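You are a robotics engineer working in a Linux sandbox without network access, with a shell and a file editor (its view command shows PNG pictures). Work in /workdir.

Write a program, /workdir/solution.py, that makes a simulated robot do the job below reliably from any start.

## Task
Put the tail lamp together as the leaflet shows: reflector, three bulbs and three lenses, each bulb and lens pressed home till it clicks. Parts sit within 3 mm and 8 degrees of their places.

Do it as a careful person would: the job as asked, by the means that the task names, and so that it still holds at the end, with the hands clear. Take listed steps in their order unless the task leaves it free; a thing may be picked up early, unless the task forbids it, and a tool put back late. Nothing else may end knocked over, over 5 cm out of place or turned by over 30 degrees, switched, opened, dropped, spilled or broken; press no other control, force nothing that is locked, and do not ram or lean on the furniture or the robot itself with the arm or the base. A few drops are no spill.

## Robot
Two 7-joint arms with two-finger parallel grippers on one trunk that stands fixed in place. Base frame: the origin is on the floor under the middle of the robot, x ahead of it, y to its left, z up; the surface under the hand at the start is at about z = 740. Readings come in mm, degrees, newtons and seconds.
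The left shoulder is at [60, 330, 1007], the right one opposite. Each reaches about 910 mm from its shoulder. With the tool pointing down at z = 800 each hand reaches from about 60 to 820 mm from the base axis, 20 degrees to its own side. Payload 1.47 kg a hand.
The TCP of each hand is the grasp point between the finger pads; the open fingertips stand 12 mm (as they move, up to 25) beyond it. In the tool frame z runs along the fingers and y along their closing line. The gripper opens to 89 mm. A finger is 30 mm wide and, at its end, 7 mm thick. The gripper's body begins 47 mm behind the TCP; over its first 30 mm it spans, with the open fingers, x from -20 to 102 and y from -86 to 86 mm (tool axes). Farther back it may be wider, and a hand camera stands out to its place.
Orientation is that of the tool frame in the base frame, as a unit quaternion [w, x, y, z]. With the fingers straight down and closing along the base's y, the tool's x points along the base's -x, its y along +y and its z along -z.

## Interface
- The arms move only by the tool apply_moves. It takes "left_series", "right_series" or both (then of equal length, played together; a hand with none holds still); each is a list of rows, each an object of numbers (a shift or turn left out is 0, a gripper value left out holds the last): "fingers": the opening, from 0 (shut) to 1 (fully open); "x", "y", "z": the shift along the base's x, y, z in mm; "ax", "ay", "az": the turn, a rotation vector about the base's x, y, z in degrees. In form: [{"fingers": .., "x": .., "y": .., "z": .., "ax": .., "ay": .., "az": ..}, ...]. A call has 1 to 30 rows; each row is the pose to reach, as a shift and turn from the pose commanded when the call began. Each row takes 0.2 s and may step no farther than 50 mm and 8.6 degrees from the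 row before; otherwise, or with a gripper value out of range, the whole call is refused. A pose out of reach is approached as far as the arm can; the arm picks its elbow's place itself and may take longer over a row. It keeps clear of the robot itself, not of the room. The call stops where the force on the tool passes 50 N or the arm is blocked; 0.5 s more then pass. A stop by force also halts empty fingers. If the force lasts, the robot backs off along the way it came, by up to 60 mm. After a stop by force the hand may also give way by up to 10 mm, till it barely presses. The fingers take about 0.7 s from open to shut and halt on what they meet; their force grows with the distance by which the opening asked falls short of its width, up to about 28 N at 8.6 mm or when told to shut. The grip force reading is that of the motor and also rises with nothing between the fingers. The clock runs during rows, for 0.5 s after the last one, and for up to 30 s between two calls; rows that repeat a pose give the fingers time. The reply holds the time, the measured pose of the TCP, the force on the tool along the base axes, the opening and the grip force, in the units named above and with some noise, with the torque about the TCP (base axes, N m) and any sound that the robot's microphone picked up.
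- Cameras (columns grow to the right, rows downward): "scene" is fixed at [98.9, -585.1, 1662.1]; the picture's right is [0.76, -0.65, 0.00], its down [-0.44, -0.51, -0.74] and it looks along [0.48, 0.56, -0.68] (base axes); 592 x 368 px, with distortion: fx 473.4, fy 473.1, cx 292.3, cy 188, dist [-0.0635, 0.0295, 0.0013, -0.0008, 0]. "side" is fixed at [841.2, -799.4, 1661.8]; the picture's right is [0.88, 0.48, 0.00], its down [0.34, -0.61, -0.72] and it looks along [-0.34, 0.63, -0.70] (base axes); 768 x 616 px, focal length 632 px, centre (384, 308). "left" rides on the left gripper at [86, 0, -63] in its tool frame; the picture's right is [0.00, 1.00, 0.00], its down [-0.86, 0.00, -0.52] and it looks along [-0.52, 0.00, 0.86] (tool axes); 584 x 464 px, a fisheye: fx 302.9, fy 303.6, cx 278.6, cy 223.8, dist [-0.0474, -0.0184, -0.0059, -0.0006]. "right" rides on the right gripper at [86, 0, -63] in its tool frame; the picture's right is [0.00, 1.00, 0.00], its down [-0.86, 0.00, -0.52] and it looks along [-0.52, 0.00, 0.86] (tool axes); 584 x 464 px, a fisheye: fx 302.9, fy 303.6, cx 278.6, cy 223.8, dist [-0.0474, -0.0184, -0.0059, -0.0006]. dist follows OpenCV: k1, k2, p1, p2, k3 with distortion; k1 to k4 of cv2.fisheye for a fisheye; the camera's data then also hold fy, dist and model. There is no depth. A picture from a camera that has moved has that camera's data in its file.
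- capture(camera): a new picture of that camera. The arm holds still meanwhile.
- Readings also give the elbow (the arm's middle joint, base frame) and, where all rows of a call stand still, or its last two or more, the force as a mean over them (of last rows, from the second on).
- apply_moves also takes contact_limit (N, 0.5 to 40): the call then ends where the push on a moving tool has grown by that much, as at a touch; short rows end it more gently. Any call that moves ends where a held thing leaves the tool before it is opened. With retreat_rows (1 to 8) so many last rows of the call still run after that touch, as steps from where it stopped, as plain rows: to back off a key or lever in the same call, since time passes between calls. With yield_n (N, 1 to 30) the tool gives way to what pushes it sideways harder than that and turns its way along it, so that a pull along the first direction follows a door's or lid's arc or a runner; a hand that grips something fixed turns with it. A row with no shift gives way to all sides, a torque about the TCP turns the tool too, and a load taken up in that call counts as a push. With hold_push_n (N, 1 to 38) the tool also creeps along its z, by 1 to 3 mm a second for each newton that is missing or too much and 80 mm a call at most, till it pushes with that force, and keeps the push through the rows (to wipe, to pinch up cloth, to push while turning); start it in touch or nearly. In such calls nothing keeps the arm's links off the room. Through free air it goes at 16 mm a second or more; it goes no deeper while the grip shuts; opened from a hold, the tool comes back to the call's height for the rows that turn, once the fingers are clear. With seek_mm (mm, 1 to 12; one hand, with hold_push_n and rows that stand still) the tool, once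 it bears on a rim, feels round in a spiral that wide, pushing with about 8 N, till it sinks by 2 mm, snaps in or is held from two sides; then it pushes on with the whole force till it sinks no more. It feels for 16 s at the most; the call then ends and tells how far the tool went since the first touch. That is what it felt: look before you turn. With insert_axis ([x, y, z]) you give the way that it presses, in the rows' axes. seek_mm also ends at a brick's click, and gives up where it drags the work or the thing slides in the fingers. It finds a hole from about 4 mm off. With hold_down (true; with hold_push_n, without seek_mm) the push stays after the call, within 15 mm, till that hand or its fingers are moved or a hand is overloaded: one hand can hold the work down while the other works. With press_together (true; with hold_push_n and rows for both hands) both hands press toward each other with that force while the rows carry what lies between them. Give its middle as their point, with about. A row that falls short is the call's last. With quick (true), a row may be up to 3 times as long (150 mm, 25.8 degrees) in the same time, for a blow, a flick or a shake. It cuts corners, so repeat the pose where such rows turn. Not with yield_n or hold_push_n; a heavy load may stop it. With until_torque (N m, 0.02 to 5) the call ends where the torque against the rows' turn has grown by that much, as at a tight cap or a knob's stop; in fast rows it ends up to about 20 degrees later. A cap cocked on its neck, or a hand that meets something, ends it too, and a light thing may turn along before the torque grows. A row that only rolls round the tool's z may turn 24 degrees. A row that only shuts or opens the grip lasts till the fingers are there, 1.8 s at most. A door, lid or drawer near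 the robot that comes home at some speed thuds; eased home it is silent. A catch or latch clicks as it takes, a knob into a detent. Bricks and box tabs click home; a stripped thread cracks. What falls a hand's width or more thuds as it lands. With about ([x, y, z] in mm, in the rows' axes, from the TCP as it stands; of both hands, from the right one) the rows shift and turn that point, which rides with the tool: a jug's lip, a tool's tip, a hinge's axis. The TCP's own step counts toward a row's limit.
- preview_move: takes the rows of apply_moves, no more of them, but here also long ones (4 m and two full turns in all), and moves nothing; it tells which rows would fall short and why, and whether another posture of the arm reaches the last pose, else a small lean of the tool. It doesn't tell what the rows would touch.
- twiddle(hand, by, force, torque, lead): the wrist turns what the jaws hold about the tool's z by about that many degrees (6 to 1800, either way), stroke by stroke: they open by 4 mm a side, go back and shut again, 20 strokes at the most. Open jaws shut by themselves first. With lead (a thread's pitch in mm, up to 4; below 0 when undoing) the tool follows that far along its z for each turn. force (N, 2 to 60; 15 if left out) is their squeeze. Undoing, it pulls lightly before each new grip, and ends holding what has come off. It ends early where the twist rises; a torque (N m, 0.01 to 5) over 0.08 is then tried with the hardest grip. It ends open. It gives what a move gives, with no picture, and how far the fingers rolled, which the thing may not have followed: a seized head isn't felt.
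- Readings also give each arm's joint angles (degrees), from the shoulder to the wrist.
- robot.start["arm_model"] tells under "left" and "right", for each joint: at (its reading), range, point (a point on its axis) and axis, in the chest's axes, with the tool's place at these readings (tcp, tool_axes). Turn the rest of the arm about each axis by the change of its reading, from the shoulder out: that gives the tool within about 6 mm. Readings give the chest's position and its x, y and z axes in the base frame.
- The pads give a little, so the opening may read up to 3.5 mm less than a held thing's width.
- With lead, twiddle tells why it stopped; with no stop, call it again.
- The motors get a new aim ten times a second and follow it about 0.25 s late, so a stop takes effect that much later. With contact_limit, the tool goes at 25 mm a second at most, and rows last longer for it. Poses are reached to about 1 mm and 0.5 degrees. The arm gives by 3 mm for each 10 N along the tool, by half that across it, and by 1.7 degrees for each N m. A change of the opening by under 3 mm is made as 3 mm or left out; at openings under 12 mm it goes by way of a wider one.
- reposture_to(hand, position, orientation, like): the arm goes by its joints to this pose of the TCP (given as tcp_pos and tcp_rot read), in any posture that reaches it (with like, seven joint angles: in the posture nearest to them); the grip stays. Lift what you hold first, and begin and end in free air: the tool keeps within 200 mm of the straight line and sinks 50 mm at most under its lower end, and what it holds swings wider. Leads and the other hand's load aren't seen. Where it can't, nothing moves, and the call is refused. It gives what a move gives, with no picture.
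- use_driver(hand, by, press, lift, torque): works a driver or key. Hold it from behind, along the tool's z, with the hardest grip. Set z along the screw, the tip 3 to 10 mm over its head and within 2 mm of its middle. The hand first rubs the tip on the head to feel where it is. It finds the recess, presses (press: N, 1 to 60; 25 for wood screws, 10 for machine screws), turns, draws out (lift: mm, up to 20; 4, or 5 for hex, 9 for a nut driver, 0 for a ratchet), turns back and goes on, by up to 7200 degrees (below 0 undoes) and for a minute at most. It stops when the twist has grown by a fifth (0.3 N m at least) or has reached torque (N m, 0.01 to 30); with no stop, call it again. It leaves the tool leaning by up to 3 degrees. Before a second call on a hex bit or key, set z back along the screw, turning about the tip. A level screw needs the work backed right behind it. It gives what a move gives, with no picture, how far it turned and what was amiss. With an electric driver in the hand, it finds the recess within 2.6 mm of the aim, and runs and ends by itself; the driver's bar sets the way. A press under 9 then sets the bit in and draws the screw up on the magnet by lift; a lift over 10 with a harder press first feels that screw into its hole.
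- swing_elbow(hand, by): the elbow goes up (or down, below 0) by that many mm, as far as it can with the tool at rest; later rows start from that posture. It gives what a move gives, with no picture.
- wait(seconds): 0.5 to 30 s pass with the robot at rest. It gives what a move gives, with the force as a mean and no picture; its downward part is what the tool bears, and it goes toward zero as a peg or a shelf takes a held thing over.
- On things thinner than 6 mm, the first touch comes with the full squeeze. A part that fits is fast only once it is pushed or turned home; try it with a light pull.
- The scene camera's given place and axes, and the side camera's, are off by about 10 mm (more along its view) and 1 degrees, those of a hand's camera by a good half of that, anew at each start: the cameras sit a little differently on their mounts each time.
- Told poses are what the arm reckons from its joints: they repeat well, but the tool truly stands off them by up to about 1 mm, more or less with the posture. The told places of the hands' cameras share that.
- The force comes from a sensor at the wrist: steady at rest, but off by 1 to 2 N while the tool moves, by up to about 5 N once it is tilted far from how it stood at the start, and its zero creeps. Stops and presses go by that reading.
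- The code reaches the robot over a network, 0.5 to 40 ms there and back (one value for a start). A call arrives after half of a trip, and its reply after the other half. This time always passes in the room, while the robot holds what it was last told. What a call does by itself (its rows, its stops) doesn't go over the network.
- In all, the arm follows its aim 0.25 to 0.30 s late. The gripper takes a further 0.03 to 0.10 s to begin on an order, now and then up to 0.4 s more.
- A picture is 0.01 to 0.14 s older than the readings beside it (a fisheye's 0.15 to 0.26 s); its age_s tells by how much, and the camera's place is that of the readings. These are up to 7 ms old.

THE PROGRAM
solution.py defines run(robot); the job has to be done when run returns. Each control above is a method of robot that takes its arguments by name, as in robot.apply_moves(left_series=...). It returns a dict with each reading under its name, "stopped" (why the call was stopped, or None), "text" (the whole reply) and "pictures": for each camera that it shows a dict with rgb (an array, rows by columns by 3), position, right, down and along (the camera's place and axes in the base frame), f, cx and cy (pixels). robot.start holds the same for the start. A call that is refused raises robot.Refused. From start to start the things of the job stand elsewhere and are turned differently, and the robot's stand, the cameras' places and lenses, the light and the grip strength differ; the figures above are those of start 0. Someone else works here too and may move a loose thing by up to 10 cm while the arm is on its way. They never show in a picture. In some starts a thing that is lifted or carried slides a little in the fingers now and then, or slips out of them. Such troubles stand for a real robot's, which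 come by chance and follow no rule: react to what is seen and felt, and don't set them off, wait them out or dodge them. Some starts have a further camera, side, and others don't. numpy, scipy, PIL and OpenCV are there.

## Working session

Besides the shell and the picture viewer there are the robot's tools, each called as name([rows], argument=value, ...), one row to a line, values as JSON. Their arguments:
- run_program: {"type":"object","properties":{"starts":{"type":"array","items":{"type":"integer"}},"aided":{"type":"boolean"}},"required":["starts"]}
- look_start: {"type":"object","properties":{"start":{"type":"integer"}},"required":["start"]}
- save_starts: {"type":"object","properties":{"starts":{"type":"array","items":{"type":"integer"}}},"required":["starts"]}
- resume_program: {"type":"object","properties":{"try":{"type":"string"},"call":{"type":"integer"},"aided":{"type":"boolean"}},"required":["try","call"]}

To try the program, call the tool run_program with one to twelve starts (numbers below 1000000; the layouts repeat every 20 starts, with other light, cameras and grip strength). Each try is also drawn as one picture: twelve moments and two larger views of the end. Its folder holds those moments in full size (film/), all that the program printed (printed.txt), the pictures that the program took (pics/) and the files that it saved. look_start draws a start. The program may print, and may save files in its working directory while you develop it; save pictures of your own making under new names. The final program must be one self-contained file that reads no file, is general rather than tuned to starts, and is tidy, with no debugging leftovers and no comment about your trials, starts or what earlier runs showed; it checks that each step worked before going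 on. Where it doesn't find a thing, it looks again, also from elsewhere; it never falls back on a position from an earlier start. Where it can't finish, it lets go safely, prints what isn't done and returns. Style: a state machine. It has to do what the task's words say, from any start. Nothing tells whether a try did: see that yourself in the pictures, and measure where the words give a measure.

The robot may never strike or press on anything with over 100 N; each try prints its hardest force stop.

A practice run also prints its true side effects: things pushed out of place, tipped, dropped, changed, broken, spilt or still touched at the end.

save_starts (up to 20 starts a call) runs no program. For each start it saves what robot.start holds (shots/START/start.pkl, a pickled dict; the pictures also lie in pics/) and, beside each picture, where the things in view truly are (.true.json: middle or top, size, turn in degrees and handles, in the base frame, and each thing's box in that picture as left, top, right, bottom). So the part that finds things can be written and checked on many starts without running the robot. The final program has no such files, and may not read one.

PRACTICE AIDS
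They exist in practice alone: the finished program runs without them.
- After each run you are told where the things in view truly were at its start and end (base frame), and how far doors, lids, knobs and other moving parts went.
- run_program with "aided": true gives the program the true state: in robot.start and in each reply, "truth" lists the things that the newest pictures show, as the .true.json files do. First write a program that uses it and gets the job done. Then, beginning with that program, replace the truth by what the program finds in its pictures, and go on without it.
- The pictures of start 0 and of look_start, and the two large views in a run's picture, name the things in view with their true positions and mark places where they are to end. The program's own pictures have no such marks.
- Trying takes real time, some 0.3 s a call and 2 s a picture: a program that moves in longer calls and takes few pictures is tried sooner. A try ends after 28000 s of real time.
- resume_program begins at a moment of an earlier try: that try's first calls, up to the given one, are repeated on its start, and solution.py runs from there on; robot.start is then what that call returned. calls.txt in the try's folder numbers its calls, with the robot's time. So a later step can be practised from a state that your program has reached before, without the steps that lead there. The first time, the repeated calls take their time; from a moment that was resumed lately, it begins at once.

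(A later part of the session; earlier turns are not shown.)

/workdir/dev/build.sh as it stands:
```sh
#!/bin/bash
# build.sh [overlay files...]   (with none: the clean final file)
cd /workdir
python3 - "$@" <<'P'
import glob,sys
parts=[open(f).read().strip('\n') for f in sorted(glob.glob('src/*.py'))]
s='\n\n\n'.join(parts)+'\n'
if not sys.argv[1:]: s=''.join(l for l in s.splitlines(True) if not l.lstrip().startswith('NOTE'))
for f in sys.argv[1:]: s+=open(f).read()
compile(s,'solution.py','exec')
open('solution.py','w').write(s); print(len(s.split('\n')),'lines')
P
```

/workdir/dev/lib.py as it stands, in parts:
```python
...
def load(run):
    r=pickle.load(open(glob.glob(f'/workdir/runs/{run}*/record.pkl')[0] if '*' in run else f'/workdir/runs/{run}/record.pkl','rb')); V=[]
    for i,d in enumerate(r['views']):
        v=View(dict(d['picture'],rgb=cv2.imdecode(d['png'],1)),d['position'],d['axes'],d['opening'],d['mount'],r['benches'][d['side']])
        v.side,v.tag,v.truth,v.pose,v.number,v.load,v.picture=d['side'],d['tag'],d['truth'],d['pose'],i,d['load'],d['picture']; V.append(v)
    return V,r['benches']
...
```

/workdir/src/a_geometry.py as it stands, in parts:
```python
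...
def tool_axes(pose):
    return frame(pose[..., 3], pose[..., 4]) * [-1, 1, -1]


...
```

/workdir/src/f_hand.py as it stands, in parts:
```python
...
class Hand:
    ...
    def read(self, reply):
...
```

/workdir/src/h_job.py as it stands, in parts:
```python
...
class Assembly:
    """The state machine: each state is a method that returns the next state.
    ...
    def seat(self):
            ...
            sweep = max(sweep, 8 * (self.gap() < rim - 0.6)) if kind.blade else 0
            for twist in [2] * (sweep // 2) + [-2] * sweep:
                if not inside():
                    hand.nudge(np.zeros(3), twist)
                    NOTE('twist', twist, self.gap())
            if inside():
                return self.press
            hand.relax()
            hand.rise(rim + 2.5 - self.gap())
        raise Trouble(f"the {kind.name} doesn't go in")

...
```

```bash
cd /workdir && cat src/f_hand.py; sed -n 1,134p src/c_lamp.py
```

```text
# ---------------------------------------------------------------- the arms

UPPER_ARM, FOREARM = 297.7, 351.2


class Trouble(Exception):
    """A step did not go as planned."""


class Hand:
    """One arm: its readings, what it can reach, and how it moves."""

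    def __init__(self, robot, side):
        self.robot, self.side = robot, side
        self.sign = 1 if side == "left" else -1
        start = robot.start
        shoulder = start["arm_model"][side]["point"][0]
        self.shoulder = np.array(start["chest position"]) + shoulder @ np.array(start["chest axes"])
        self.mount = np.zeros(6)
        self.bench = self.load = None
        self.bounds, self.mishaps = [], []
        self.parked = False
        self.clicks = 0
        self.picture = start["pictures"][side]
        twist = 180 + self.sign * start[side + "_joint angles"][6]
        self.pose = np.array([0, 0, 0, twist + bearing(start[side + "_tcp_pos"] - self.shoulder), 0])
        self.read(start)
        self.wish, self.aim, self.aim_axes = self.pose, self.pose, self.axes

    def read(self, reply):
        value = lambda name: np.array(reply[f"{self.side}_{name}"], float)
        self.position, self.force, self.opening = value("tcp_pos"), value("force"), float(value("width"))
        self.joints = value("joint angles")
        self.axes = Rotation.from_quat(np.roll(value("tcp_rot"), -1)).as_matrix()
        yaw = self.pose[3] + wrap(bearing(self.axes[:, 1]) - 90 - self.pose[3])
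        self.pose = np.array([*self.position, yaw, np.degrees(np.arctan2(-self.axes[2, 0], -self.axes[2, 2]))])
        self.stopped = reply.get("stopped")
        self.clicks += "snap" in str(reply.get("heard"))

    def view(self):
        """A picture, taken once the arm has come to rest."""
        self.read(self.robot.wait(seconds=0.5))
        self.picture = self.robot.capture(camera=self.side)["pictures"][self.side]
        return View(self.picture, self.position, self.axes, self.opening, self.mount, self.bench)

    def posture(self, poses):
        """With the elbow straight up: the wrist's distance, its forward bend, the tool's twist, the joints."""
        tool = tool_axes(poses)
        along = tool[..., 2]
        forearm = flange = poses[..., :3] - 247 * along - self.shoulder
        outward = 0
        for _ in range(7):
            outward = unit(0.5 * outward + unit(forearm - along * dot(forearm, along)[..., None]))
            wrist = flange - 76 * outward
            stretch = np.linalg.norm(wrist, axis=-1)
            slope, heading = np.degrees(np.arcsin(wrist[..., 2] / stretch)), bearing(wrist)
            rise = slope - triangle_angle(stretch, FOREARM, UPPER_ARM) - 12.75
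            forearm_axes = frame(heading, rise)
            forearm = forearm_axes[..., 0]
        lean = 79.85 - slope - triangle_angle(stretch, UPPER_ARM, FOREARM)
        ahead, aside, above = (dot(along, forearm_axes[..., k]) for k in range(3))
        twist = np.degrees(np.arctan2(-dot(outward, tool[..., 1]), -dot(outward, tool[..., 0])))
        twist = poses[..., 3] - heading + wrap(twist - poses[..., 3] + heading)
        joints = np.stack([-self.sign * heading, lean, 0 * lean, 90 - rise - lean,
                           -self.sign * np.degrees(np.arctan2(aside, -above)), np.degrees(np.arccos(ahead)),
                           self.sign * (twist - 180)], -1)
        return stretch, np.degrees(np.arcsin(-above)), twist, joints

    def forward(self, joints):
        """The tool's positions and axes at these rows of joint angles."""
        model = self.robot.start["arm_model"][self.side]
        positions, axes = np.array(model["tcp"]), np.array(model["tool_axes"]).T
        for k in range(6, -1, -1):
            turn = Rotation.from_rotvec(np.outer(joints[:, k] - model["at"][k], model["axis"][k]), degrees=True)
            positions, axes = turn.apply(positions - model["point"][k]) + model["point"][k], turn.as_matrix() @ axes
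        return positions - model["point"][0] + self.shoulder, axes

    def ease(self, poses):
        """How far these poses are from the arm's limits, in mm or half degrees; below 0 is beyond them."""
        stretch, bend, twist, _ = self.posture(poses)
        return np.minimum.reduce([638 - stretch, stretch - 240, 2 * (bend - 12), 2 * (166 - np.abs(twist - 180))])

    def dislike(self, poses):
        """How much these poses are like ones at which something has gone wrong."""
        cost = np.zeros(len(poses))
        for pose in self.mishaps:
            cost += 8 * np.exp(-((poses - pose) ** 2 @ [1 / 40 ** 2, 1 / 40 ** 2, 0, 1 / 25 ** 2, 1 / 12 ** 2]))
        return cost

    def resting_place(self, bench):
        """Where the hand waits: drawn back and to its own side."""
        away = bearing(bench[:3] - self.shoulder) + (22 if self.sign > 0 else -45)
        twist = 35 if self.posture(self.pose)[2] < 180 else 325
        return np.r_[(self.shoulder + 340 * level(away))[:2], bench[2] + 210, away + twist, 0]

    def unwound(self, poses):
        """The same poses, with the yaws counted so that the last joint stays in its range."""
        poses = poses.copy()
        poses[..., 3] -= 360 * np.floor(self.posture(poses)[2] / 360)
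        return poses

    def raised(self, pose, lift):
        """The way straight up from a pose; it bends toward the shoulder where the arm is too short."""
        poses = np.vstack([pose, line(pose, pose + [0, 0, lift, 0, 0], 20.0)])
        for _ in range(4):
            excess = np.maximum(self.posture(poses)[0] - 638, 0)
            poses[1:, :3] -= excess[1:, None] * level(bearing(pose[:3] - self.shoulder))
        return poses

    def shape(self):
        points = hand_shape(self.opening)
        return points if self.load is None else np.vstack([points, self.load.surface()])

    def hold(self, part):
        self.load = part.seen_from(self.position, self.axes)

    def held(self):
        return self.load.carried_by(self.position, self.axes)

    def pose_for(self, goal):
        """The pose that brings the held part to a goal."""
        return regrasp(self.aim, self.load.carried_by(self.aim[:3], tool_axes(self.aim)), goal)

    def take_in(self, reply, aim, may_touch=False):
        """Note the reply to a move and the pose from which the next rows will count."""
        self.parked = False
        self.pose = aim
        self.read(reply)
        self.aim = self.pose if self.stopped else aim
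        self.aim_axes = self.axes if self.stopped and may_touch else tool_axes(self.aim)
        if self.load is not None and self.opening < 0.6 * self.load.kind.width:
            name, self.load = self.load.kind.name, None
            raise Trouble(f"the {name} slipped out of the fingers")
        if self.stopped and not may_touch:
            raise Trouble(f"the {self.side} hand was stopped on its way")

    def follow(self, path, **options):
        """Go through these poses, one a row, and come to rest at the last."""
        path, self.wish = np.vstack([line(self.aim, path[0], 45.0), path[1:], path[-1]]), path[-1]
        for piece in np.array_split(path, -(-len(path) // 30)):
            turns = Rotation.from_matrix(tool_axes(piece) @ self.aim_axes.T).as_rotvec(degrees=True)
            rows = [dict(zip(("x", "y", "z", "ax", "ay", "az"), row))
                    for row in np.c_[piece[:, :3] - self.aim[:3], turns].tolist()]
            self.take_in(self.robot.apply_moves(**{self.side + "_series": rows}, **options), piece[-1], bool(options))
            if self.stopped:
                return

    def move(self, goal, step=15.0):
        """A straight move through free air, made up once for the play in the joints."""
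        self.follow(line(self.aim, goal, step))
        miss = goal[:3] - self.position
        if np.linalg.norm(miss) > 8:
            raise Trouble(f"the {self.side} hand doesn't get there")
        if np.linalg.norm(miss[:2]) > 1:
            self.nudge(0.7 * miss)

    def sink(self, depth, limit, step):
        """Go straight down, slowly, till the hand touches something; returns whether it did."""
        self.follow(line(self.aim, self.aim - [0, 0, depth, 0, 0], step), contact_limit=limit)
        return bool(self.stopped)

    def nudge(self, shift, twist=0.0):
        """A small step of the aim, also in touch; the twist is about the upright through the held part."""
        arm = self.position - self.held().foot if twist else np.zeros(3)
        self.follow(np.tile(self.aim + [*(shift + frame(twist) @ arm - arm), twist, 0], (2, 1)))

    def rise(self, lift):
        self.follow(self.raised(self.pose, lift)[1:])

    def relax(self):
        """Stop pushing: aim at where the hand is."""
        self.follow(line(self.aim, self.pose, 8.0))

    def swing_to(self, goal):
        """Go by the joints to a pose in free air, with the elbow straight up; in stages where the arm won't at once."""
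        self.wish = goal
        poses, joints = np.linspace(self.pose, goal, 4), np.linspace(self.joints, self.posture(goal)[3], 4)
        positions, axes = self.forward(joints)
        poses[:3, :3], axes[3] = positions[:3], tool_axes(goal)

        def go_to(stage):
            orientation = np.roll(Rotation.from_matrix(axes[stage]).as_quat(), 1)
            self.take_in(self.robot.reposture_to(hand=self.side, position=poses[stage, :3].tolist(),
                                                 orientation=orientation.tolist(), like=joints[stage].tolist()), poses[stage])

        try:
            go_to(3)
        except self.robot.Refused:
            for stage in (1, 2, 3):
                go_to(stage)

    def travel(self, goal, obstacles):
        """Up, across and down to a pose, no higher than the obstacles ask for."""
        shape, routes, self.wish = self.shape(), [], goal
        obstacles = obstacles + [Block(goal, TABLE_Z + 35, (3000, 3000))]
        for height in min(self.pose[2], goal[2]) + np.arange(0, 300, 20):
            up, down = (self.raised(pose, max(0, height - pose[2])) for pose in (self.pose, goal))
            first = self.joints + self.posture(up[-1])[3] - self.posture(self.pose)[3]
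            positions, axes = self.forward(np.linspace(first, self.posture(down[-1])[3], 25))
            clearance = distance_to(obstacles, shape @ np.swapaxes(axes, 1, 2) + positions[:, None]).min()
            routes.append((min(clearance, 25), up, down[::-1]))
            if clearance > 25:
                break
        clearance, up, down = max(routes, key=lambda route: route[0])
        if clearance < 5:
            raise Trouble(f"the {self.side} hand has no free way")
        if up[-1, 2] > up[0, 2] + 1:
            self.follow(up[1:])
        self.swing_to(down[0])
        if down[0, 2] > goal[2] + 1:
            self.follow(down[1:])

    def open_to(self, width):
        rows = [{"fingers": float(np.clip(width / FULL_OPENING, 0, 1))}]
        self.read(self.robot.apply_moves(**{self.side + "_series": rows}))

    def viewpoints(self, target, spots, obstacles, elevations, distances, margin):
        """The poses, clear of the obstacles, from which the camera sees these spots round a target.

        Each comes with its bearing, elevation, distance and the tool's yaw off that bearing.
        """
        sights = grid(np.arange(0, 360, 12), elevations, distances, (-24, 0, 24), np.arange(-40, 41, 10))
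        eyes = target - sights[:, 2:3] * frame(sights[:, 0], -sights[:, 1])[..., 0]
        poses = np.c_[eyes, sights[:, 0] + sights[:, 3], sights[:, 4]]
        poses[:, :3] -= tool_axes(poses) @ CAMERA_AT
        poses = self.unwound(poses)
        own = View(self.picture, np.zeros(3), np.eye(3), FULL_OPENING, self.mount)
        good = (self.ease(poses) > 4) & own.sees((spots - poses[:, None, :3]) @ tool_axes(poses)).all(1)
        good[good] = in_sight(eyes[good, None], spots, obstacles).all(1)
        good[good] = distance_to(obstacles + self.bounds, from_tool(poses[good], hand_shape(FULL_OPENING))).min(1) > margin
        return poses[good], sights[good, :4]


def line(start, goal, step):
    """The poses after start up to goal, at most this many mm and 7 degrees apart."""
    change = goal - start
    count = int(np.ceil(max(np.linalg.norm(change[:3]) / step, np.linalg.norm(change[3:]) / 7, 1)))
    return start + np.arange(1, count + 1)[:, None] / count * change
# ---------------------------------------------------------------- the lamp's base

SOCKET_Y = (-100.0, 0.0, 100.0)
SOCKET_TOP, DECK_TOP, SEAT_TOP, BOARD_TOP = 56.0, 46.0, 40.0, 18.0
BOARD_SIZE = (84.0, 270.0)


def lamp_patches():
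    """Points on the base with the brightness and warmth expected there."""
    cream = np.vstack([grid([-r, r], [y - 2.5, y + 2.5], [SOCKET_TOP]) for y, r in zip(SOCKET_Y, (4, 6, 4))]
                      + [grid([-4, 4], [-6, 6], [SOCKET_TOP])])
    silver = np.vstack([ring([0, y, 44.4], 15, 8)[0] for y in SOCKET_Y[::2]])
    black = np.vstack([grid([-18, 0, 18], [-34, -24, 24, 34], [DECK_TOP]), grid([0], [-68, -58, -48, 48, 58, 68], [36])]
                      + [ring([0, y, SEAT_TOP], 25.5, 8)[0] for y in SOCKET_Y[::2]])
    wood = np.vstack([grid([-36, 36], np.linspace(-112, 112, 9), [BOARD_TOP]), grid([-24, 24], [-58, 58], [BOARD_TOP]),
                      grid([-20, 20], [-130, 130], [BOARD_TOP])])
    table = np.vstack([grid([-58, 58], np.linspace(-120, 120, 7), [0]), grid([-25, 25], [-152, 152], [0])])
    groups = ((cream, 1.0, 0.3), (silver, 0.7, 0.0), (black, -0.6, 0.0), (wood, -0.2, 1.0), (table, 0.2, 0.0))
    return np.vstack([g[0] for g in groups]), np.vstack([np.tile(g[1:], (len(g[0]), 1)) for g in groups])


def lamp_edges():
    """Edges of the base: points, tangents, the channel that shows them, its sign and least slope."""
    tops = [ring([0, y, SOCKET_TOP], r, 24) for y, r in zip(SOCKET_Y, (7.9, 10.9, 7.9))]
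    slots = [rectangle([0, y, SOCKET_TOP], (3.8, length), (count, 1), 0.6)
             for y, length, count in zip(SOCKET_Y, (10, 16.5, 10), (4, 7, 4))]
    discs = [ring([0, y, 44.4], 21.4, 16) for y in SOCKET_Y[::2]]
    board = [rectangle([0, 0, BOARD_TOP], BOARD_SIZE, (14, 4), 0.9)]
    groups = ((tops, 0, 1, 0.06), (slots, 0, -1, 0.08), (discs, 0, 1, 0.06), (board, 1, 1, 0.025))
    return [(*map(np.vstack, zip(*shapes)), *rest) for shapes, *rest in groups]


LAMP_PATCHES, LAMP_EDGES = lamp_patches(), lamp_edges()


def lamp_blocks(bench):
    """The table and the base as obstacles."""
    shapes = [(0, 0, (3000, 3000), 0), (0, BOARD_TOP, np.divide(BOARD_SIZE, 2), 0), (0, DECK_TOP, (24, 40), 0),
              (0, SEAT_TOP, (7, 100), 0), (0, SOCKET_TOP - 0.5, (0, 0), 11)]
    shapes += [(y, top, (0, 0), radius) for y in SOCKET_Y[::2] for top, radius in ((DECK_TOP, 28), (SOCKET_TOP - 0.5, 8))]
    return [Block(from_bench(bench, np.array([[0, y, 0]]))[0], bench[2] + top, half, radius, bench[3])
            for y, top, half, radius in shapes]


def work_bounds(bench):
    """What lies beyond the place of work isn't looked at, so the hands don't work there."""
    shapes = [(300, side * y, top, (550, 300)) for side in (1, -1) for y, top in ((730, 110), (790, 600))]
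    return [Block(from_bench(bench, np.array([[x, y, 0]]))[0], bench[2] + top, half, 0, bench[3])
            for x, y, top, half in shapes + [(650, 0, 600, (300, 900))]]


def lamp_likeness(view, benches, exposed=True):
    """How well the picture correlates with the lamp's base at each of these bench poses."""
    points, expected = LAMP_PATCHES
    pixels = view.project(from_bench(benches, points))
    image = cv2.GaussianBlur(np.dstack([view.brightness(), view.warmth()]), (0, 0), 0.8)
    plain = view.open * cv2.erode((image[..., 1] < 0.36).astype(np.uint8), np.ones((3, 3), np.uint8))
    weight = (sample(plain, pixels, cv2.INTER_NEAREST) * exposed)[..., None].astype(np.float32)
    count = weight.sum(1, keepdims=True) + 1e-6
    a, b = (weight * (v - (weight * v).sum(1, keepdims=True) / count) for v in (sample(image, pixels), expected))
    correlation = (a * b).sum(1) / np.sqrt(((a * a).sum(1) + 0.02) * ((b * b).sum(1) + 0.5))
    return correlation.mean(1) * np.minimum(1, count[:, 0, 0] / (0.55 * len(points)))


def align_lamp(view, bench, reach):
    """The best bench pose within reach of the given one, and its likeness."""
    exposed = in_sight(view.eye, from_bench(bench, LAMP_PATCHES[0]) + UP, lamp_blocks(bench))
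    for step, count in ((3.0, round(reach / 3)), (1.0, 3), (0.4, 2)):
        shifts = np.arange(-count, count + 1) * step
        poses = bench + grid(shifts, shifts, [0], np.arange(-2, 3) * step * 0.7)
        likeness = lamp_likeness(view, poses, exposed)
        bench = poses[likeness.argmax()]
    return bench, likeness.max()


def spot_lamp(view):
    """Search a whole picture for the base, starting from bright spots that may be sockets."""
    cell = 3.0
    offsets = np.arange(-540, 540, cell)
    points = grid(offsets, offsets, [0]).reshape(len(offsets), -1, 3) + [*view.eye[:2], TABLE_Z + SOCKET_TOP]
    plan = sample(view.brightness(), view.project(points))
    contrast = cv2.GaussianBlur(plan, (0, 0), 4 / cell) - cv2.GaussianBlur(plan, (0, 0), 16 / cell)
    spots = points[tuple(peaks(contrast * view.sees(points), 7, 70).T)]
    headings = np.arange(0, 180, 3.0)
    poses = np.array([[*(spot - y * level(h + 90))[:2], TABLE_Z, h]
                      for spot in spots for y in SOCKET_Y for h in headings]).reshape(-1, 4)
    if not len(poses):
        return None, 0.0
    best = poses[np.argsort(-lamp_likeness(view, poses))[:8]]
    bench, likeness = max((align_lamp(view, pose, 15) for pose in best), key=lambda found: found[1])
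    bench[3] = bearing(bench) + wrap(bench[3] - bearing(bench), 180)
    return bench, likeness


def calibrate(views, bench, mount):
    """Fit the bench pose and the camera's mount (changed in place) to pictures of the base.

    Returns the bench pose and the share of the sockets' edges that lie where the fit puts them.
    """
    anchors = np.vstack([grid([0], SOCKET_Y, [SOCKET_TOP]), grid([-35, 35], [-100, 100], [BOARD_TOP])])
    aligned = [(view, *align_lamp(view, bench, 24)) for view in views]
    marks = [(view, view.project(from_bench(pose, anchors))) for view, pose, likeness in aligned if likeness > 0.55]
    if len(marks) < 3:
        return bench, 0.0

    def solve(misses, scale, bench):
        def residuals(x):
            mount[:] = x[4:]
            return np.concatenate([*misses(x[:4]), scale * x[4:] / [5, 5, 5, 1, 1, 1], [scale * (x[2] - TABLE_Z) / 2]])
        x = least_squares(residuals, np.r_[bench, mount], loss="cauchy", f_scale=scale, x_scale=1.0).x
        mount[:] = x[4:]
        return x[:4]

    bench = solve(lambda b: [(v.project(from_bench(b, anchors)) - seen).ravel() for v, seen in marks], 2.0, bench)
    for reach in (4.0, 2.5, 1.5):
        found, hits = [], []
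        for view, _ in marks:
            view.open = view.unhidden()
            channels, rows = (view.brightness(), view.warmth()), []
            for index, (points, tangents, channel, sign, least) in enumerate(LAMP_EDGES):
                world = from_bench(bench, points)
                pixels = view.project(world)
                normals = unit(view.project(from_bench(bench, points + 0.1 * tangents)) - pixels)[:, ::-1] * [-1, 1]
                offset, slope = find_edges(channels[channel], pixels, normals, reach, sign)
                seen = view.sees(world)
                rows.append(np.c_[points, pixels + offset[:, None] * normals, normals][seen & (slope > least)])
                if index < 2:
                    hits.extend(((slope > least) & (np.abs(offset) < 1))[seen])
            found.append((view, np.vstack(rows)))
        bench = solve(lambda b: [((v.project(from_bench(b, r[:, :3])) - r[:, 3:5]) * r[:, 5:]).sum(1)
                                 for v, r in found], 0.4, bench)
    return bench, np.mean(hits)
```

```bash
cd /workdir && ls runs/039_start153/pics | grep json | tr '\n' ' '; echo; for n in 257 262 265 273 357 361 366 369 376; do python3 -c "
import json,sys
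d=json.load(open('runs/038_start153/pics/${n}_left.json')); print($n,{k:d[k] for k in d if k in('position','along','right')})"; done; python3 - <<'P'
import pickle,numpy as np,sys
np.set_printoptions(suppress=True,precision=3,linewidth=200)
r=pickle.load(open('/workdir/runs/039_start153/record.pkl','rb'))
for i in range(45,51):
    v=r['views'][i]; print(i,v['tag'],v['pose'],{k:v['picture'][k] for k in ('position','along','right')})
print(r['benches'])
import cv2
cv2.imwrite('/tmp/r49.png',np.hstack([cv2.imdecode(r['views'][i]['png'],1)[...,::-1] for i in (48,49)]))
P
```

```text
000_left.json 000_right.json 000_scene.json 000_side.json 003_left.json 008_left.json 011_left.json 015_left.json 019_left.json 022_left.json 026_left.json 030_left.json 034_left.json 038_left.json 042_left.json 046_left.json 050_left.json 054_left.json 060_left.json 063_left.json 081_left.json 086_left.json 092_left.json 097_left.json 103_left.json 108_left.json 114_left.json 117_left.json 125_left.json 140_left.json 145_left.json 150_left.json 156_left.json 162_left.json 166_left.json 172_left.json 175_left.json 183_left.json 189_left.json 266_left.json 286_left.json 291_left.json 296_left.json 301_left.json 306_left.json 311_left.json 316_left.json 319_left.json 327_left.json 340_left.json 343_left.json 349_left.json 352_left.json 359_left.json 377_left.json 381_left.json 386_left.json 389_left.json 396_left.json 411_left.json 414_left.json 419_left.json 422_left.json 430_left.json 447_left.json 
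257 {'position': [421.2, 371.6, 916.9], 'right': [-0.8535, -0.5212, 0.0011], 'along': [-0.3062, 0.4998, -0.8102]}
262 {'position': [421.7, 372.5, 875.0], 'right': [-0.8534, -0.5211, 0.001], 'along': [-0.3061, 0.4999, -0.8102]}
265 {'position': [421.8, 372.3, 837.3], 'right': [-0.8536, -0.521, 0.0011], 'along': [-0.3062, 0.4999, -0.8101]}
273 {'position': [588.7, 388.1, 935.0], 'right': [-0.7054, -0.7088, 0.0015], 'along': [-0.4209, 0.4173, -0.8054]}
357 {'position': [371.8, 528.5, 909.0], 'right': [-0.8542, -0.5199, -0.0005], 'along': [-0.3066, 0.5045, -0.8072]}
361 {'position': [280.7, 682.1, 923.5], 'right': [0.8521, 0.5234, -0.0025], 'along': [0.2679, -0.4401, -0.8571]}
366 {'position': [279.8, 681.2, 880.8], 'right': [0.8521, 0.5233, -0.0025], 'along': [0.2679, -0.4403, -0.857]}
369 {'position': [280.3, 681.6, 843.9], 'right': [0.8566, 0.5161, -0.002], 'along': [0.2646, -0.4425, -0.8568]}
376 {'position': [461.7, 513.4, 942.3], 'right': [0.704, 0.7102, -0.0026], 'along': [0.3668, -0.3668, -0.855]}
45 check/advance/_adv/run [452.4   523.3   893.4   127.28   -0.051] {'position': array([504.7, 455. , 957.4]), 'along': array([-0.314,  0.41 , -0.856]), 'right': array([-0.796, -0.606,  0.002])}
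46 sight/aim_grasp/approach/advance [374.    449.6   861.3   121.276   5.031] {'position': array([421.5, 371.5, 917.1]), 'along': array([-0.306,  0.505, -0.807]), 'right': array([-0.855, -0.519, -0.001])}
47 sight/aim_grasp/reach/advance [374.2   450.2   818.6   121.276   5.031] {'position': array([421.8, 372.1, 874.5]), 'along': array([-0.305,  0.505, -0.807]), 'right': array([-0.855, -0.518, -0.001])}
48 sight/aim_grasp/reach/advance [373.5   450.4   781.4   121.276   5.031] {'position': array([421.1, 372.2, 837.4]), 'along': array([-0.305,  0.505, -0.807]), 'right': array([-0.855, -0.518, -0.001])}
49 seat/advance/_adv/run [523.7   452.5   879.7   135.178   5.129] {'position': array([588.4, 387.9, 935.7]), 'along': array([-0.418,  0.417, -0.807]), 'right': array([-0.705, -0.709, -0.001])}
50 check/advance/_adv/run [523.4   452.5   891.5   135.148   5.258] {'position': array([588.4, 388. , 947. ]), 'along': array([-0.421,  0.416, -0.806]), 'right': array([-0.706, -0.708,  0.003])}
{'left': array([523.056, 452.686, 739.886,  45.199]), 'right': None}
```

```bash
cd /workdir && sed -n 1,304p src/d_parts.py
```

```text
# ---------------------------------------------------------------- the loose things

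@dataclass(eq=False)
class Kind:
    """A sort of thing: a rectangle of these half sizes, grown by a radius that changes with height."""
    name: str
    profile: tuple          # (height, radius) from the foot up
    stain: object           # the View method in whose image it stands out
    depth: float            # by about how much
    half: tuple = (0.0, 0.0)
    grip: float = 0.0       # height of the pads' lowest corner above the foot
    entry: float = 0.0      # height of the foot where it comes to its guide on the lamp
    home: float = 0.0       # height of the foot when it is home
    push: float = 0.0       # the hardest push that it is given; none if it only rests in its place
    blade: float = 0.0      # length of a bulb's blade

    def __post_init__(self):
        self.height, self.radius = np.max(self.profile, 0)
        self.waist = [height for height, radius in self.profile if radius == self.radius]
        self.width = 2 * (self.half[1] + self.radius)
        self.boxy = self.half[0] > 0
        self.sure = 0.4 if self.width > 45 else 0.56
        self.keyed = self.boxy or self.blade > 0
        round_it = ring(np.zeros(3), 1, 32)[0]
        core = np.sign(round_it.round(6)) * [*self.half, 0]
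        self.surface = np.vstack([core + radius * round_it + height * UP for height, radius in self.profile])


REFLECTOR = Kind("reflector", ((0, 13), (8, 18.5), (16, 22)), View.brightness, 0.3, grip=5, entry=56, home=46)
STOP_BULB = Kind("stop bulb", ((9, 7.8), (12.5, 9.6), (16, 10), (28.5, 10), (31.2, 9.5), (33.5, 8.1), (35.4, 5.9), (37, 1.5)),
                 View.white, 0.4, grip=17, entry=56, home=47, push=24, blade=15)
INDICATOR_BULB = Kind("indicator bulb", ((9, 5.6), (12.3, 7.1), (16, 7.4), (25, 7.4), (27, 7), (28.7, 5.9), (30, 4.3), (31, 1.2)),
                      View.amber, 0.3, grip=12, entry=56, home=47, push=24, blade=9)
TAIL_LENS = Kind("tail lens", ((0, 4), (50, 4)), View.red, 0.45, (39, 23), grip=18, entry=44.5, home=40, push=36)
INDICATOR_LENS = Kind("indicator lens", ((0, 25), (42, 25), (48, 19), (50, 3)),
                      View.amber, 0.6, grip=18, entry=45.5, home=40, push=32)
HOLDER = Kind("bulb holder", ((0, 0), (16, 0)), View.wood, 0.2, (85, 25))
LEAFLET_HALF_WIDTH = 210.0


@dataclass(eq=False)
class Part:
    """A thing of a kind: the middle of its underside and its axes, x along a box or a blade.

    The yaw of a bulb that lies on its side is the way that its blade points.
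    """
    kind: Kind
    foot: np.ndarray
    axes: np.ndarray

    @property
    def yaw(self):
        return bearing(-self.axes[:, 2]) if self.lying else bearing(self.axes[:, 1]) - 90

    @property
    def lying(self):
        return self.axes[2, 2] < 0.7

    @property
    def middle(self):
        return self.foot + self.axes[:, 2] * self.kind.height / 2

    def place(self, points):
        return points @ self.axes.T + self.foot

    def surface(self):
        return self.place(np.vstack([self.kind.surface, np.zeros(3)]))

    def block(self):
        kind = self.kind
        half = (kind.height / 2 - kind.radius + 1, 0) if self.lying else kind.half
        return Block(self.middle, self.surface()[:, 2].max(), half, kind.radius, self.yaw)

    def seen_from(self, position, axes):
        return Part(self.kind, (self.foot - position) @ axes, axes.T @ self.axes)

    def carried_by(self, position, axes):
        return Part(self.kind, axes @ self.foot + position, axes @ self.axes)

    def on(self, bench):
        """A part given in the bench's frame, in the base frame."""
        return self.carried_by(bench[:3], frame(bench[3]))

    def shifted(self, motion):
        """Moved by a shift and by a turn about its middle."""
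        axes = Rotation.from_rotvec(motion[3:], degrees=True).as_matrix() @ self.axes
        return Part(self.kind, self.middle + motion[:3] - axes[:, 2] * self.kind.height / 2, axes)

    def turned(self, angle):
        return self.shifted(np.r_[0, 0, 0, angle * UP])

    def moved_to(self, spot):
        """As it stands or lies, on another spot of the table."""
        return self.shifted(np.r_[spot - self.middle, 0, 0, 0]).resting_at(spot[2])

    def all_round(self, step):
        return [self.turned(angle) for angle in range(0, 360, step)]

    def resting_at(self, height):
        return Part(self.kind, self.foot + (height - self.surface()[:, 2].min()) * UP, self.axes)

    def table_motions(self):
        """The shifts and turns by which it can move on the table, as far as they show."""
        return np.diag([20.0, 20, 0, 0, 0, 20])[[0, 1, 5] if self.kind.boxy or self.lying else [0, 1]]


def lying_bulb(kind, point, yaw):
    """A bulb on its side, with the middle of its glass over a point of the table."""
    axes = frame(yaw, 90)
    return Part(kind, point + kind.radius * UP - axes[:, 2] * (kind.profile[0][0] + kind.height) / 2, axes)


def regrasp(poses, part, goal):
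    """The tool poses at which a part, held from these poses, has come to a goal."""
    axes = goal.axes @ part.axes.T @ tool_axes(poses)
    yaws = poses[..., 3] + wrap(bearing(axes[..., 1]) - 90 - poses[..., 3])
    result = np.stack([0 * yaws] * 3 + [yaws, np.degrees(np.arctan2(-axes[..., 2, 0], -axes[..., 2, 2]))], -1)
    foot = (part.foot - poses[..., None, :3]) @ tool_axes(poses)
    result[..., :3] = goal.foot - from_tool(result, foot)[..., 0, :]
    return result


def outline(view, part, count):
    """Points all round a part's outline in a picture, their pixels and the outward normals there."""
    surface = part.place(part.kind.surface)
    pixels = view.project(surface)
    hull = cv2.convexHull(pixels.astype(np.float32), returnPoints=False)[:, 0]
    hull = np.append(hull, hull[0])
    run = np.r_[0, np.cumsum(np.linalg.norm(np.diff(pixels[hull], axis=0), axis=1))]
    steps = (np.arange(count) + np.array([[0.3], [0.5], [0.7]])) * run[-1] / count
    before, points, after = np.stack([np.interp(steps, run, axis) for axis in surface[hull].T], -1)
    normals = unit(view.project(after) - view.project(before))[:, ::-1] * [1, -1]
    return points, view.project(points), normals


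def shown(view, points, obstacles):
    """Which of these points a picture shows."""
    return view.sees(points) & in_sight(view.eye, points + 0.5 * UP, obstacles)


def edges_round(view, part, obstacles, reach, shaded):
    """The edges near a part's outline: its points, pixels and normals, their offsets, which are in view, which are found."""
    kind = part.kind
    points, pixels, normals = outline(view, part, 64)
    if kind is REFLECTOR or shaded and kind is STOP_BULB:
        offset, slope = find_edges(view.brightness(), pixels, normals, reach, 0)
    else:
        offset, slope = find_edges(kind.stain(view), pixels, normals, reach, 1)
    nearer, change = find_edges(view.colours, pixels + offset[:, None] * normals, normals, 1.5, 0)
    seen = shown(view, points, obstacles)
    return points, pixels, normals, offset + nearer * (change > 0), seen, seen & (slope > min(0.03, kind.depth / 10))


def fit_outline(views, part, obstacles, motions, reaches=(7, 4, 2.5, 2), shaded=False):
    """Move a part by these motions (rows, scaled to what is likely) till it fits the pictures' edges.

    Returns the part and the share of its visible outline that lies on an edge.
    """
    total, share = np.zeros(len(motions)), 0.0
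    for reach in reaches:
        slopes, misses, hits = [np.zeros((0, len(motions)))], [[]], [[]]
        for view in views:
            points, pixels, normals, offset, seen, found = edges_round(view, part, obstacles, reach, shaded)
            own = (points - part.foot) @ part.axes
            moved = [dot(view.project(part.shifted(0.01 * m).place(own)) - pixels, normals) * 100 for m in motions]
            slopes.append(np.transpose(moved)[found])
            misses.append(offset[found])
            hits.append((found & (np.abs(offset) < 1.5))[seen])
        slopes, misses, hits = map(np.concatenate, (slopes, misses, hits))
        share = hits.sum() / max(len(hits), 16)
        step, scale = np.zeros(len(motions)), reach / 2
        for _ in range(6):
            weights = 0.5 / (1 + ((misses - slopes @ step) / scale) ** 2)
            step = np.linalg.solve(slopes.T * weights @ slopes + np.eye(len(step)), slopes.T * weights @ misses - total)
            scale = max(0.6 * scale, 0.5)
        total += step
        part = part.shifted(step @ motions)
    return part, share


def fit_slide(view, part):
    """A held part where a picture clearly shows that it has slid to between the pads, or else as it is.

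    A bulb is too small to show its distance, so it is taken to hang as low as before.
    """
    sight = unit(part.middle - view.eye)
    ways = np.array([[*level(bearing(view.axes[:, 1]) - 90), 0, 0, 0], [*UP, 0, 0, 0]])[:1 if part.kind.blade else 2]
    fits = [(0.25, part)]
    for way, step in itertools.product(ways, range(-12, 13, 3)):
        seen, share = fit_outline([view], part.shifted(step * way), [], 6 * ways, (5, 3, 2, 2), True)
        slide = seen.foot - part.foot
        if np.linalg.norm(np.cross(slide, sight)) < 1.6:
            fits.append((share, part))
        elif slide[2] < 1.5:
            fits.append((share - 0.2 - 0.01 * np.linalg.norm(slide), seen))
    return max(fits, key=lambda fit: fit[0])[1]


def fullness(views, part):
    """How strongly a part's inside has the colour of its kind; about 1 if it is there."""
    values = []
    for view in views:
        _, pixels, normals = outline(view, part, 32)
        inner = pixels.mean(0) + (pixels - pixels.mean(0)) * np.array([0.3, 0.7])[:, None, None]
        image, seen = part.kind.stain(view), sample(view.open, inner, cv2.INTER_NEAREST) > 0
        if seen.any():
            around = np.percentile(sample(image, pixels + 4 * normals), 30)
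            values.append(np.percentile(sample(image, inner)[seen], 65) - around)
    return np.median(values) / part.kind.depth if values else 0.0


def is_missing(view, part, obstacles):
    """Whether a picture shows the place of a lens from close by, but not its colour."""
    points = part.place(grid([-12, 12], [-12, 12], [10, 25, 40]))
    clear = shown(view, points, obstacles) & in_sight(points, view.eye + 0 * points, obstacles)
    return np.linalg.norm(part.middle - view.eye) < 300 and clear.mean() > 0.8 and fullness([view], part) < 0.2


CELL = 2.0
PLAN_X, PLAN_Y = np.arange(-220, 320, CELL), np.arange(-440, 440, CELL)


def plan_points(bench, height):
    return from_bench(bench, np.stack(np.broadcast_arrays(PLAN_X[:, None], PLAN_Y, height), -1))


def plan_image(views, points, stain):
    """The pictures laid on a level plane and merged; those from nearer count more."""
    total, weights = np.zeros((2, *points.shape[:2]), np.float32)
    for view in views:
        pixels = view.project(points)
        weight = sample(view.open, pixels, cv2.INTER_NEAREST) * (200 / np.linalg.norm(points - view.eye, axis=-1)) ** 4
        total += weight * sample(stain(view), pixels)
        weights += weight
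    return total / (weights + 0.02)


def matches(plan, half, radius, yaws, hollow=False):
    """How much a shape, or only its rim, stands out of a plan: the best score and its yaw in each cell."""
    span = np.arange(-1, 1.001, 1 / np.ceil((np.hypot(*half) + radius + 12) / CELL))
    offsets = grid(span, span).reshape(len(span), -1, 2) * CELL * (len(span) // 2)
    scores = []
    for yaw in yaws:
        outside = Block(np.zeros(3), 1e3, half, radius, yaw).distance(np.dstack([offsets, 0 * offsets[..., 0]]))
        inner = (outside < 0.5) & (outside > (-2.5 if hollow else -1e3))
        outer = (outside > 3) & (outside < 11)
        scores.append(cv2.filter2D(plan, -1, (inner / inner.sum() - outer / outer.sum()).astype(np.float32)))
    return np.max(scores, 0), np.asarray(yaws)[np.argmax(scores, 0)]


def find_leaflet(views, bench):
    """The leaflet that leans behind the lamp, from the line where its paper meets the table."""
    points = plan_points(bench, 0.0)
    steps = [np.gradient(cv2.GaussianBlur(plan_image(views, points, stain), (0, 0), 1), axis=0) / size
             for stain, size in ((View.brightness, 0.05), (View.warmth, 0.008))]
    edge = np.clip(np.minimum(*steps), 0, 1) * (PLAN_X > 70)[:, None]
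    score, yaws = matches(edge, (1.5, LEAFLET_HALF_WIDTH), 0, np.arange(-36, 37, 1.0))
    best = np.unravel_index(score.argmax(), score.shape)
    return [Slope(points[best], bench[3] + yaws[best], LEAFLET_HALF_WIDTH + 10)] if score[best] > 0.25 else []


def best_views(views, part, obstacles, count):
    middle = part.middle[None]
    views = [view for view in views if shown(view, middle, obstacles)[0]]
    return sorted(views, key=lambda view: np.linalg.norm(view.eye - middle))[:count]


def confirm(views, part, obstacles):
    """A part fitted to the pictures, with a mark of how sure it is that it is there."""
    views = best_views(views, part, obstacles, 6)
    part, share = fit_outline(views, part, obstacles, part.table_motions())
    return part, share * (1 if part.kind is REFLECTOR else np.clip(fullness(views, part) / 0.6, 0, 1))


def likely_places(views, bench, kind, heights, half, count, obstacles):
    """Points of the free table, and yaws, where a kind's colour shows in this shape at all these heights."""
    hollow = kind is REFLECTOR
    stain = View.glint if hollow else lambda view: np.clip(kind.stain(view), 0, 1.5 * kind.depth)
    plan = np.min([plan_image(views, plan_points(bench, height), stain) for height in heights], 0)
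    points = plan_points(bench, 0.0)
    room = distance_to(obstacles[1:], points + 8 * UP)
    size = int((kind.width + 16) / CELL) | 1
    plan = cv2.morphologyEx(plan, cv2.MORPH_TOPHAT, np.ones((size, size), np.uint8)) * (room > 0)
    score, yaws = matches(plan, half, kind.radius, np.arange(0, 180, 7.5 if half[0] else 180), hollow)
    cells = peaks(score * (room > min(kind.width / 2 - 4, 7)), 9, count)
    return [(points[cell], bench[3] + yaws[cell]) for cell in map(tuple, cells)]


def find_parts(views, bench, kind, count, obstacles):
    """Up to so many things of a kind on the free table; a bulb may have fallen over."""
    guesses = [Part(kind, point, frame(yaw))
               for point, yaw in likely_places(views, bench, kind, kind.waist, kind.half, count + 3, obstacles)]
    if kind.blade:
        places = likely_places(views, bench, kind, [kind.radius], (4, 0), count + 2, obstacles)
        guesses += [lying_bulb(kind, point, yaw + turn) for point, yaw in places for turn in range(0, 360, 45)]
    found = [confirm(views, guess, obstacles) for guess in guesses]
    NOTE_FOUND(found)
    parts = []
    for part, mark in sorted(((part, mark - 0.12 * part.lying) for part, mark in found), key=lambda entry: -entry[1]):
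        taken = obstacles[1:] + [other.block() for other in parts]
        room = distance_to(taken, np.r_[part.middle[:2], bench[2] + 8])
        if mark > kind.sure and room > min(kind.width / 2 - 3, 6):
            parts.append(part)
    return parts[:count]
```

```bash
cd /workdir && echo "039_start153 318" > dev/resume.txt && cat > dev/seat153.py <<'P'


def ON_RESUME(job, state):
    hand = job.hand
    before = hand.pose.copy()
    job.robot.side = 'left'
    hand.read(job.robot.wait(seconds=0.5))
    print('pose before', before, 'now', hand.pose, 'aim', hand.aim, 'opening', hand.opening, hand.joints)
    hand.aim = hand.aim + (hand.pose - before); hand.aim_axes = tool_axes(hand.aim)
    job.steps = job.steps[:1]
    Assembly.recover = lambda self: None
    Assembly.finish = lambda self: None
    return state
P
dev/build.sh dev/overlay.py dev/seat153.py
```

```text
1813 lines
```

resume_program(try="038_start153", call=238, aided=true)

```text
start 153: the program ran to its end; ended at 360 s after 37 calls; force stops 0; side effects: none; picture: runs/040_start153/film.png
truly, at the start (base frame, mm): reflector bowl middle [410.0, 648.0, 748.0], turned 112.0 degrees; stop lamp bulb middle [562.0, 527.0, 758.0], turned -38.0 degrees; tail lamp lens middle [374.0, 450.0, 765.0], turned 121.0 degrees; indicator bulb middle [450.0, 358.0, 755.0], turned -89.0 degrees; indicator bulb middle [656.0, 167.0, 755.0], turned -135.0 degrees; indicator lens middle [655.0, 459.0, 765.0], turned -42.0 degrees; indicator lens middle [751.0, 293.0, 765.0], turned 27.0 degrees; bulb holder middle [569.0, 258.0, 748.0], turned -45.0 degrees; lamp leaflet middle [734.0, 596.0, 873.0], turned -47.0 degrees
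truly, at the end (base frame, mm): reflector bowl middle [524.0, 453.0, 794.0], turned 110.0 degrees; stop lamp bulb middle [523.0, 453.0, 806.0], turned -47.0 degrees; tail lamp lens middle [523.0, 453.0, 805.0], turned 135.0 degrees; indicator bulb middle [453.0, 523.0, 803.0], turned -45.0 degrees; indicator bulb middle [594.0, 382.0, 803.0], turned -44.0 degrees; indicator lens middle [655.0, 459.0, 765.0], turned -42.0 degrees; indicator lens middle [751.0, 293.0, 765.0], turned 27.0 degrees; bulb holder middle [569.0, 258.0, 748.0], turned -45.0 degrees; lamp leaflet middle [734.0, 596.0, 873.0], turned -47.0 degrees
pose before [523.7  452.5  879.7  135.18   5.13] now [523.7  452.6  879.4  135.19   5.15] aim [523.39 452.45 879.4  135.2    5.09] opening 54.0 [-16.3   9.9   3.3 119.5  -6.2  53.6 -54. ]
The tail lens has clicked home.
calls 355 views 2 real 50
```

```bash
cd /workdir && cut -c1-200 runs/040_start153/log.txt
```

```text
319 318.7 ON_RESUME/_run_code/_run_module_as_main l [523.7 452.6 879.4] F [-0.1 -0.3  0.1] M [ 0.03 -0.02 -0.01] w 54.0 j [-16  10   3 120  -6  54 -54] 
>> seat 319
320 319.7 view/seat l [523.7 452.6 879.4] F [-0.2 -0.4 -0.1] M [ 0.05 -0.04  0.  ] w 54.0 j [-16  10   3 120  -6  54 -54] 
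321 capture 0
   # slide [-0. -0. -0.]
322 320.9 move/touch_down/seat l [523.7 452.6 879.4] F [-0.2 -0.3  0.1] M [ 0.03 -0.04 -0.01] w 54.0 j [-16  10   3 120  -6  54 -54] 
323 324.2 sink/touch_down/seat l [523.  452.3 829.9] F [ 0.  -0.2  0.2] M [ 0.03 -0.01  0.  ] w 54.0 j [-16  15   3 122  -7  46 -53] 
324 326.0 sink/touch_down/seat l [523.5 452.2 824.7] F [-0.1 -0.3  1. ] M [ 0.04 -0.02  0.  ] w 54.0 j [-16  15   3 122  -7  45 -53] 
   # touch [-0.3, 0] 3.3 [ 0.   -0.29  3.3 ]
325 327.1 nudge/lean/seat l [523.8 452.2 824.6] F [-1.6 -0.4  4.5] M [-0.03 -0.02 -0.06] w 54.0 j [-16  15   3 122  -7  45 -53] 
   # leaned 3.2
326 328.1 relax/seat l [523.8 452.1 824.7] F [ 0.  -0.3  1. ] M [ 0.01 -0.01  0.  ] w 54.0 j [-16  15   3 122  -7  45 -53] 
327 329.0 rise/seat l [523.5 452.2 828.4] F [-0.1 -0.2  0.3] M [ 0.02 -0.03 -0.01] w 54.0 j [-16  15   3 122  -7  46 -53] 
328 330.8 move/touch_down/seat l [522.1 451.6 828.7] F [1.1 1.  2.3] M [ 0.11 -0.08 -0.03] w 54.0 j [-16  14   3 123  -7  46 -53] 
329 331.9 sink/touch_down/seat l [522.2 451.6 828.4] F [1.  0.4 1.2] M [ 0.   -0.06  0.02] w 54.0 j [-16  14   3 123  -8  45 -53] 
   # touch [-1.5, 0] 7.0 [-1.02 -0.65  7.  ]
330 333.0 nudge/lean/seat l [522.3 452.1 828.4] F [0.8 1.6 3.9] M [ 0.2  -0.05 -0.05] w 54.0 j [-16  14   3 123  -7  45 -53] 
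331 334.2 nudge/lean/seat l [522.6 452.2 824.8] F [3.7 2.  1.3] M [ 0.12 -0.18 -0.09] w 54.0 j [-16  15   3 123  -7  45 -53] 
332 335.3 nudge/lean/seat l [522.8 452.2 824.6] F [1.4 1.1 6.8] M [ 0.09  0.05 -0.06] w 54.0 j [-16  15   3 123  -7  45 -53] 
   # leaned 3.2
333 336.3 relax/seat l [522.8 452.2 824.7] F [2.4 1.3 0.7] M [ 0.08 -0.11 -0.08] w 54.0 j [-16  15   3 123  -7  45 -53] 
334 337.2 rise/seat l [521.9 452.  828.9] F [1.1 0.9 0.8] M [ 0.13 -0.05 -0.07] w 54.0 j [-16  14   3 123  -7  46 -53] 
335 339.0 move/touch_down/seat l [523.4 452.3 829.4] F [0. 0. 0.] M [ 0.   -0.01  0.  ] w 54.0 j [-16  15   3 122  -7  46 -53] 
336 340.1 nudge/move/touch_down/seat l [524.2 452.6 829.2] F [ 0.  -0.2  0.2] M [ 0.02 -0.01  0.  ] w 54.0 j [-16  15   3 122  -7  46 -53] 
337 341.3 sink/touch_down/seat l [524.2 452.4 828.1] F [-0.3 -0.6  0.6] M [-0.01  0.   -0.02] w 54.0 j [-16  15   3 122  -7  46 -53] 
   # touch [1, 0] 6.7 [ 0.72 -0.27  6.7 ]
338 342.4 nudge/lean/seat l [524.4 452.5 828.1] F [-2.3 -2.4  6. ] M [-0.07  0.25  0.05] w 54.0 j [-16  15   3 122  -7  46 -53] 
   # leaned 6.7
339 343.4 relax/seat l [524.4 452.8 828.4] F [-1.8 -2.8  2.1] M [-0.04  0.15  0.13] w 54.0 j [-16  15   3 122  -7  46 -53] 
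340 344.4 rise/seat l [524.9 454.4 830.5] F [ 0.1 -0.2  0.2] M [0.02 0.   0.  ] w 54.0 j [-16  15   3 122  -7  46 -53] 
341 345.3 move/touch_down/seat l [523.2 453.1 830.4] F [-0.1 -0.2  0.1] M [ 0.02 -0.02  0.  ] w 54.0 j [-16  15   3 122  -7  46 -53] 
342 346.7 sink/touch_down/seat l [523.5 452.6 828.4] F [ 0.  -1.   0.8] M [ 0.   -0.02 -0.04] w 54.0 j [-16  15   3 122  -7  46 -53] 
   # touch [-0.3, 0] 7.0 [-0.01  0.3   7.  ]
343 347.9 nudge/lean/seat l [523.6 452.5 825.8] F [ 0.5 -1.2  0.2] M [ 0.04  0.02 -0.01] w 54.0 j [-16  15   3 122  -7  46 -53] 
344 349.0 nudge/lean/seat l [523.6 452.3 824.7] F [-0.6 -0.6  2.6] M [-0.04 -0.02 -0.03] w 54.0 j [-16  15   3 122  -7  45 -53] 
345 350.2 nudge/lean/seat l [523.8 452.4 824.6] F [-2.4 -0.8  6.8] M [-0.05  0.07 -0.06] w 54.0 j [-16  15   3 122  -7  45 -53] 
   # leaned 3.2
>> press 345
346 351.3 nudge/lean/press l [523.6 452.3 824.6] F [-0.2 -1.   8.7] M [-0.08  0.09 -0.03] w 54.0 j [-16  15   3 123  -7  45 -53] 
347 352.5 nudge/lean/press l [523.7 452.3 824.5] F [-2.5 -1.6 14.6] M [-0.1   0.2  -0.04] w 54.0 j [-16  15   3 123  -7  45 -53] 
348 353.7 nudge/lean/press l [523.6 452.3 824.5] F [-2.6 -1.3 17.3] M [-0.1   0.26 -0.04] w 54.0 j [-16  15   3 123  -7  45 -53] 
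349 354.8 nudge/lean/press l [523.4 452.3 823.5] F [-2.3 -0.6 20.4] M [-0.11  0.28 -0.06] w 54.0 j [-16  15   3 123  -7  45 -53] ['heard: snap']
   # pressed tail lens 1 [-2.2 -0.4 20.3] 2.1 [ 0.12 -0.1   2.1 ]
350 356.0 relax/press l [523.4 452.3 823.5] F [ 1.5 -2.2  0.8] M [-0.01  0.03  0.03] w 54.0 j [-16  15   3 123  -7  45 -53] 
>> release 350
351 356.9 open_to/release l [522.9 453.  823.4] F [ 0.1 -0.4  0.4] M [0.05 0.01 0.  ] w 65.9 j [-16  15   3 123  -7  45 -53] 
352 358.5 rise/release l [522.9 453.4 893.6] F [ 0.  -0.2  0.3] M [0.03 0.   0.  ] w 65.9 j [-16   8   3 119  -6  55 -55] 
>> check 352
353 359.4 open_to/check l [522.9 453.4 893.6] F [0.1 0.  0.5] M [-0.01  0.    0.  ] w 88.8 j [-16   8   3 119  -6  55 -55] 
354 360.4 view/check l [522.9 453.4 893.6] F [ 0.2 -0.2  0.3] M [0.03 0.02 0.  ] w 88.8 j [-16   8   3 119  -6  55 -55] 
355 capture 1
   # check [0.58 0.38 0.  ] 0.97
>> choose 355
>> <lambda> 355
```

```bash
cd /workdir && sed -i 's/hand.rise(rim + 2.5 - self.gap())/hand.rise(rim + 4.5 - self.gap())/' src/h_job.py && grep -n "rim + " src/h_job.py && dev/build.sh dev/overlay.py dev/seat153.py
```

```text
196:        hand.move(place + [0, 0, max(self.gap(), rim + 2.5), 0, 0])
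198:        touched = self.gap() > rim + 8 and hand.sink(self.gap() - rim - 4, 3, 4) or hand.sink(self.gap() + 3, 2.5, 1.5)
423:            hand.rise(rim + 4.5 - self.gap())
1813 lines
```

resume_program(try="038_start153", call=238, aided=true)

```text
start 153: the program ran to its end; ended at 359 s after 36 calls; force stops 0; side effects: none; picture: runs/041_start153/film.png
truly, at the start (base frame, mm): reflector bowl middle [410.0, 648.0, 748.0], turned 112.0 degrees; stop lamp bulb middle [562.0, 527.0, 758.0], turned -38.0 degrees; tail lamp lens middle [374.0, 450.0, 765.0], turned 121.0 degrees; indicator bulb middle [450.0, 358.0, 755.0], turned -89.0 degrees; indicator bulb middle [656.0, 167.0, 755.0], turned -135.0 degrees; indicator lens middle [655.0, 459.0, 765.0], turned -42.0 degrees; indicator lens middle [751.0, 293.0, 765.0], turned 27.0 degrees; bulb holder middle [569.0, 258.0, 748.0], turned -45.0 degrees; lamp leaflet middle [734.0, 596.0, 873.0], turned -47.0 degrees
truly, at the end (base frame, mm): reflector bowl middle [523.0, 453.0, 794.0], turned 112.0 degrees; tail lamp lens middle [523.0, 453.0, 805.0], turned 135.0 degrees; indicator bulb middle [453.0, 523.0, 803.0], turned -45.0 degrees; indicator bulb middle [594.0, 382.0, 803.0], turned -44.0 degrees; indicator lens middle [655.0, 459.0, 765.0], turned -42.0 degrees; indicator lens middle [751.0, 293.0, 765.0], turned 27.0 degrees; bulb holder middle [569.0, 258.0, 748.0], turned -45.0 degrees; lamp leaflet middle [734.0, 596.0, 873.0], turned -47.0 degrees
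pose before [523.7  452.5  879.7  135.18   5.13] now [523.6  452.4  879.4  135.19   5.19] aim [523.39 452.45 879.4  135.2    5.09] opening 54.0 [-16.3   9.9   3.3 119.5  -6.2  53.6 -54. ]
The tail lens has clicked home.
calls 354 views 2 real 61
```

```bash
cd /workdir && grep -E "^ *#|^>>" runs/041_start153/log.txt | cut -c1-200
```

```text
>> seat 319
   # slide [ 0. -0.  0.]
   # touch [-0.3, 0] 3.4 [0.13 0.09 3.4 ]
   # leaned 3.3
   # touch [-1.5, 0] 7.5 [-0.87 -1.11  7.5 ]
   # leaned 3.2
   # touch [1, 0] 6.9 [ 1.01 -0.05  6.9 ]
   # leaned 6.7
   # touch [-0.3, 0] 3.6 [ 0.31 -0.21  3.6 ]
>> press 342
   # pressed tail lens 1 [-1.1 -0.4 21.3] 2.2 [ 0.23 -0.42  2.2 ]
>> release 349
>> check 351
   # check [0.41 0.09 0.  ] 0.98
>> choose 354
>> <lambda> 354
```

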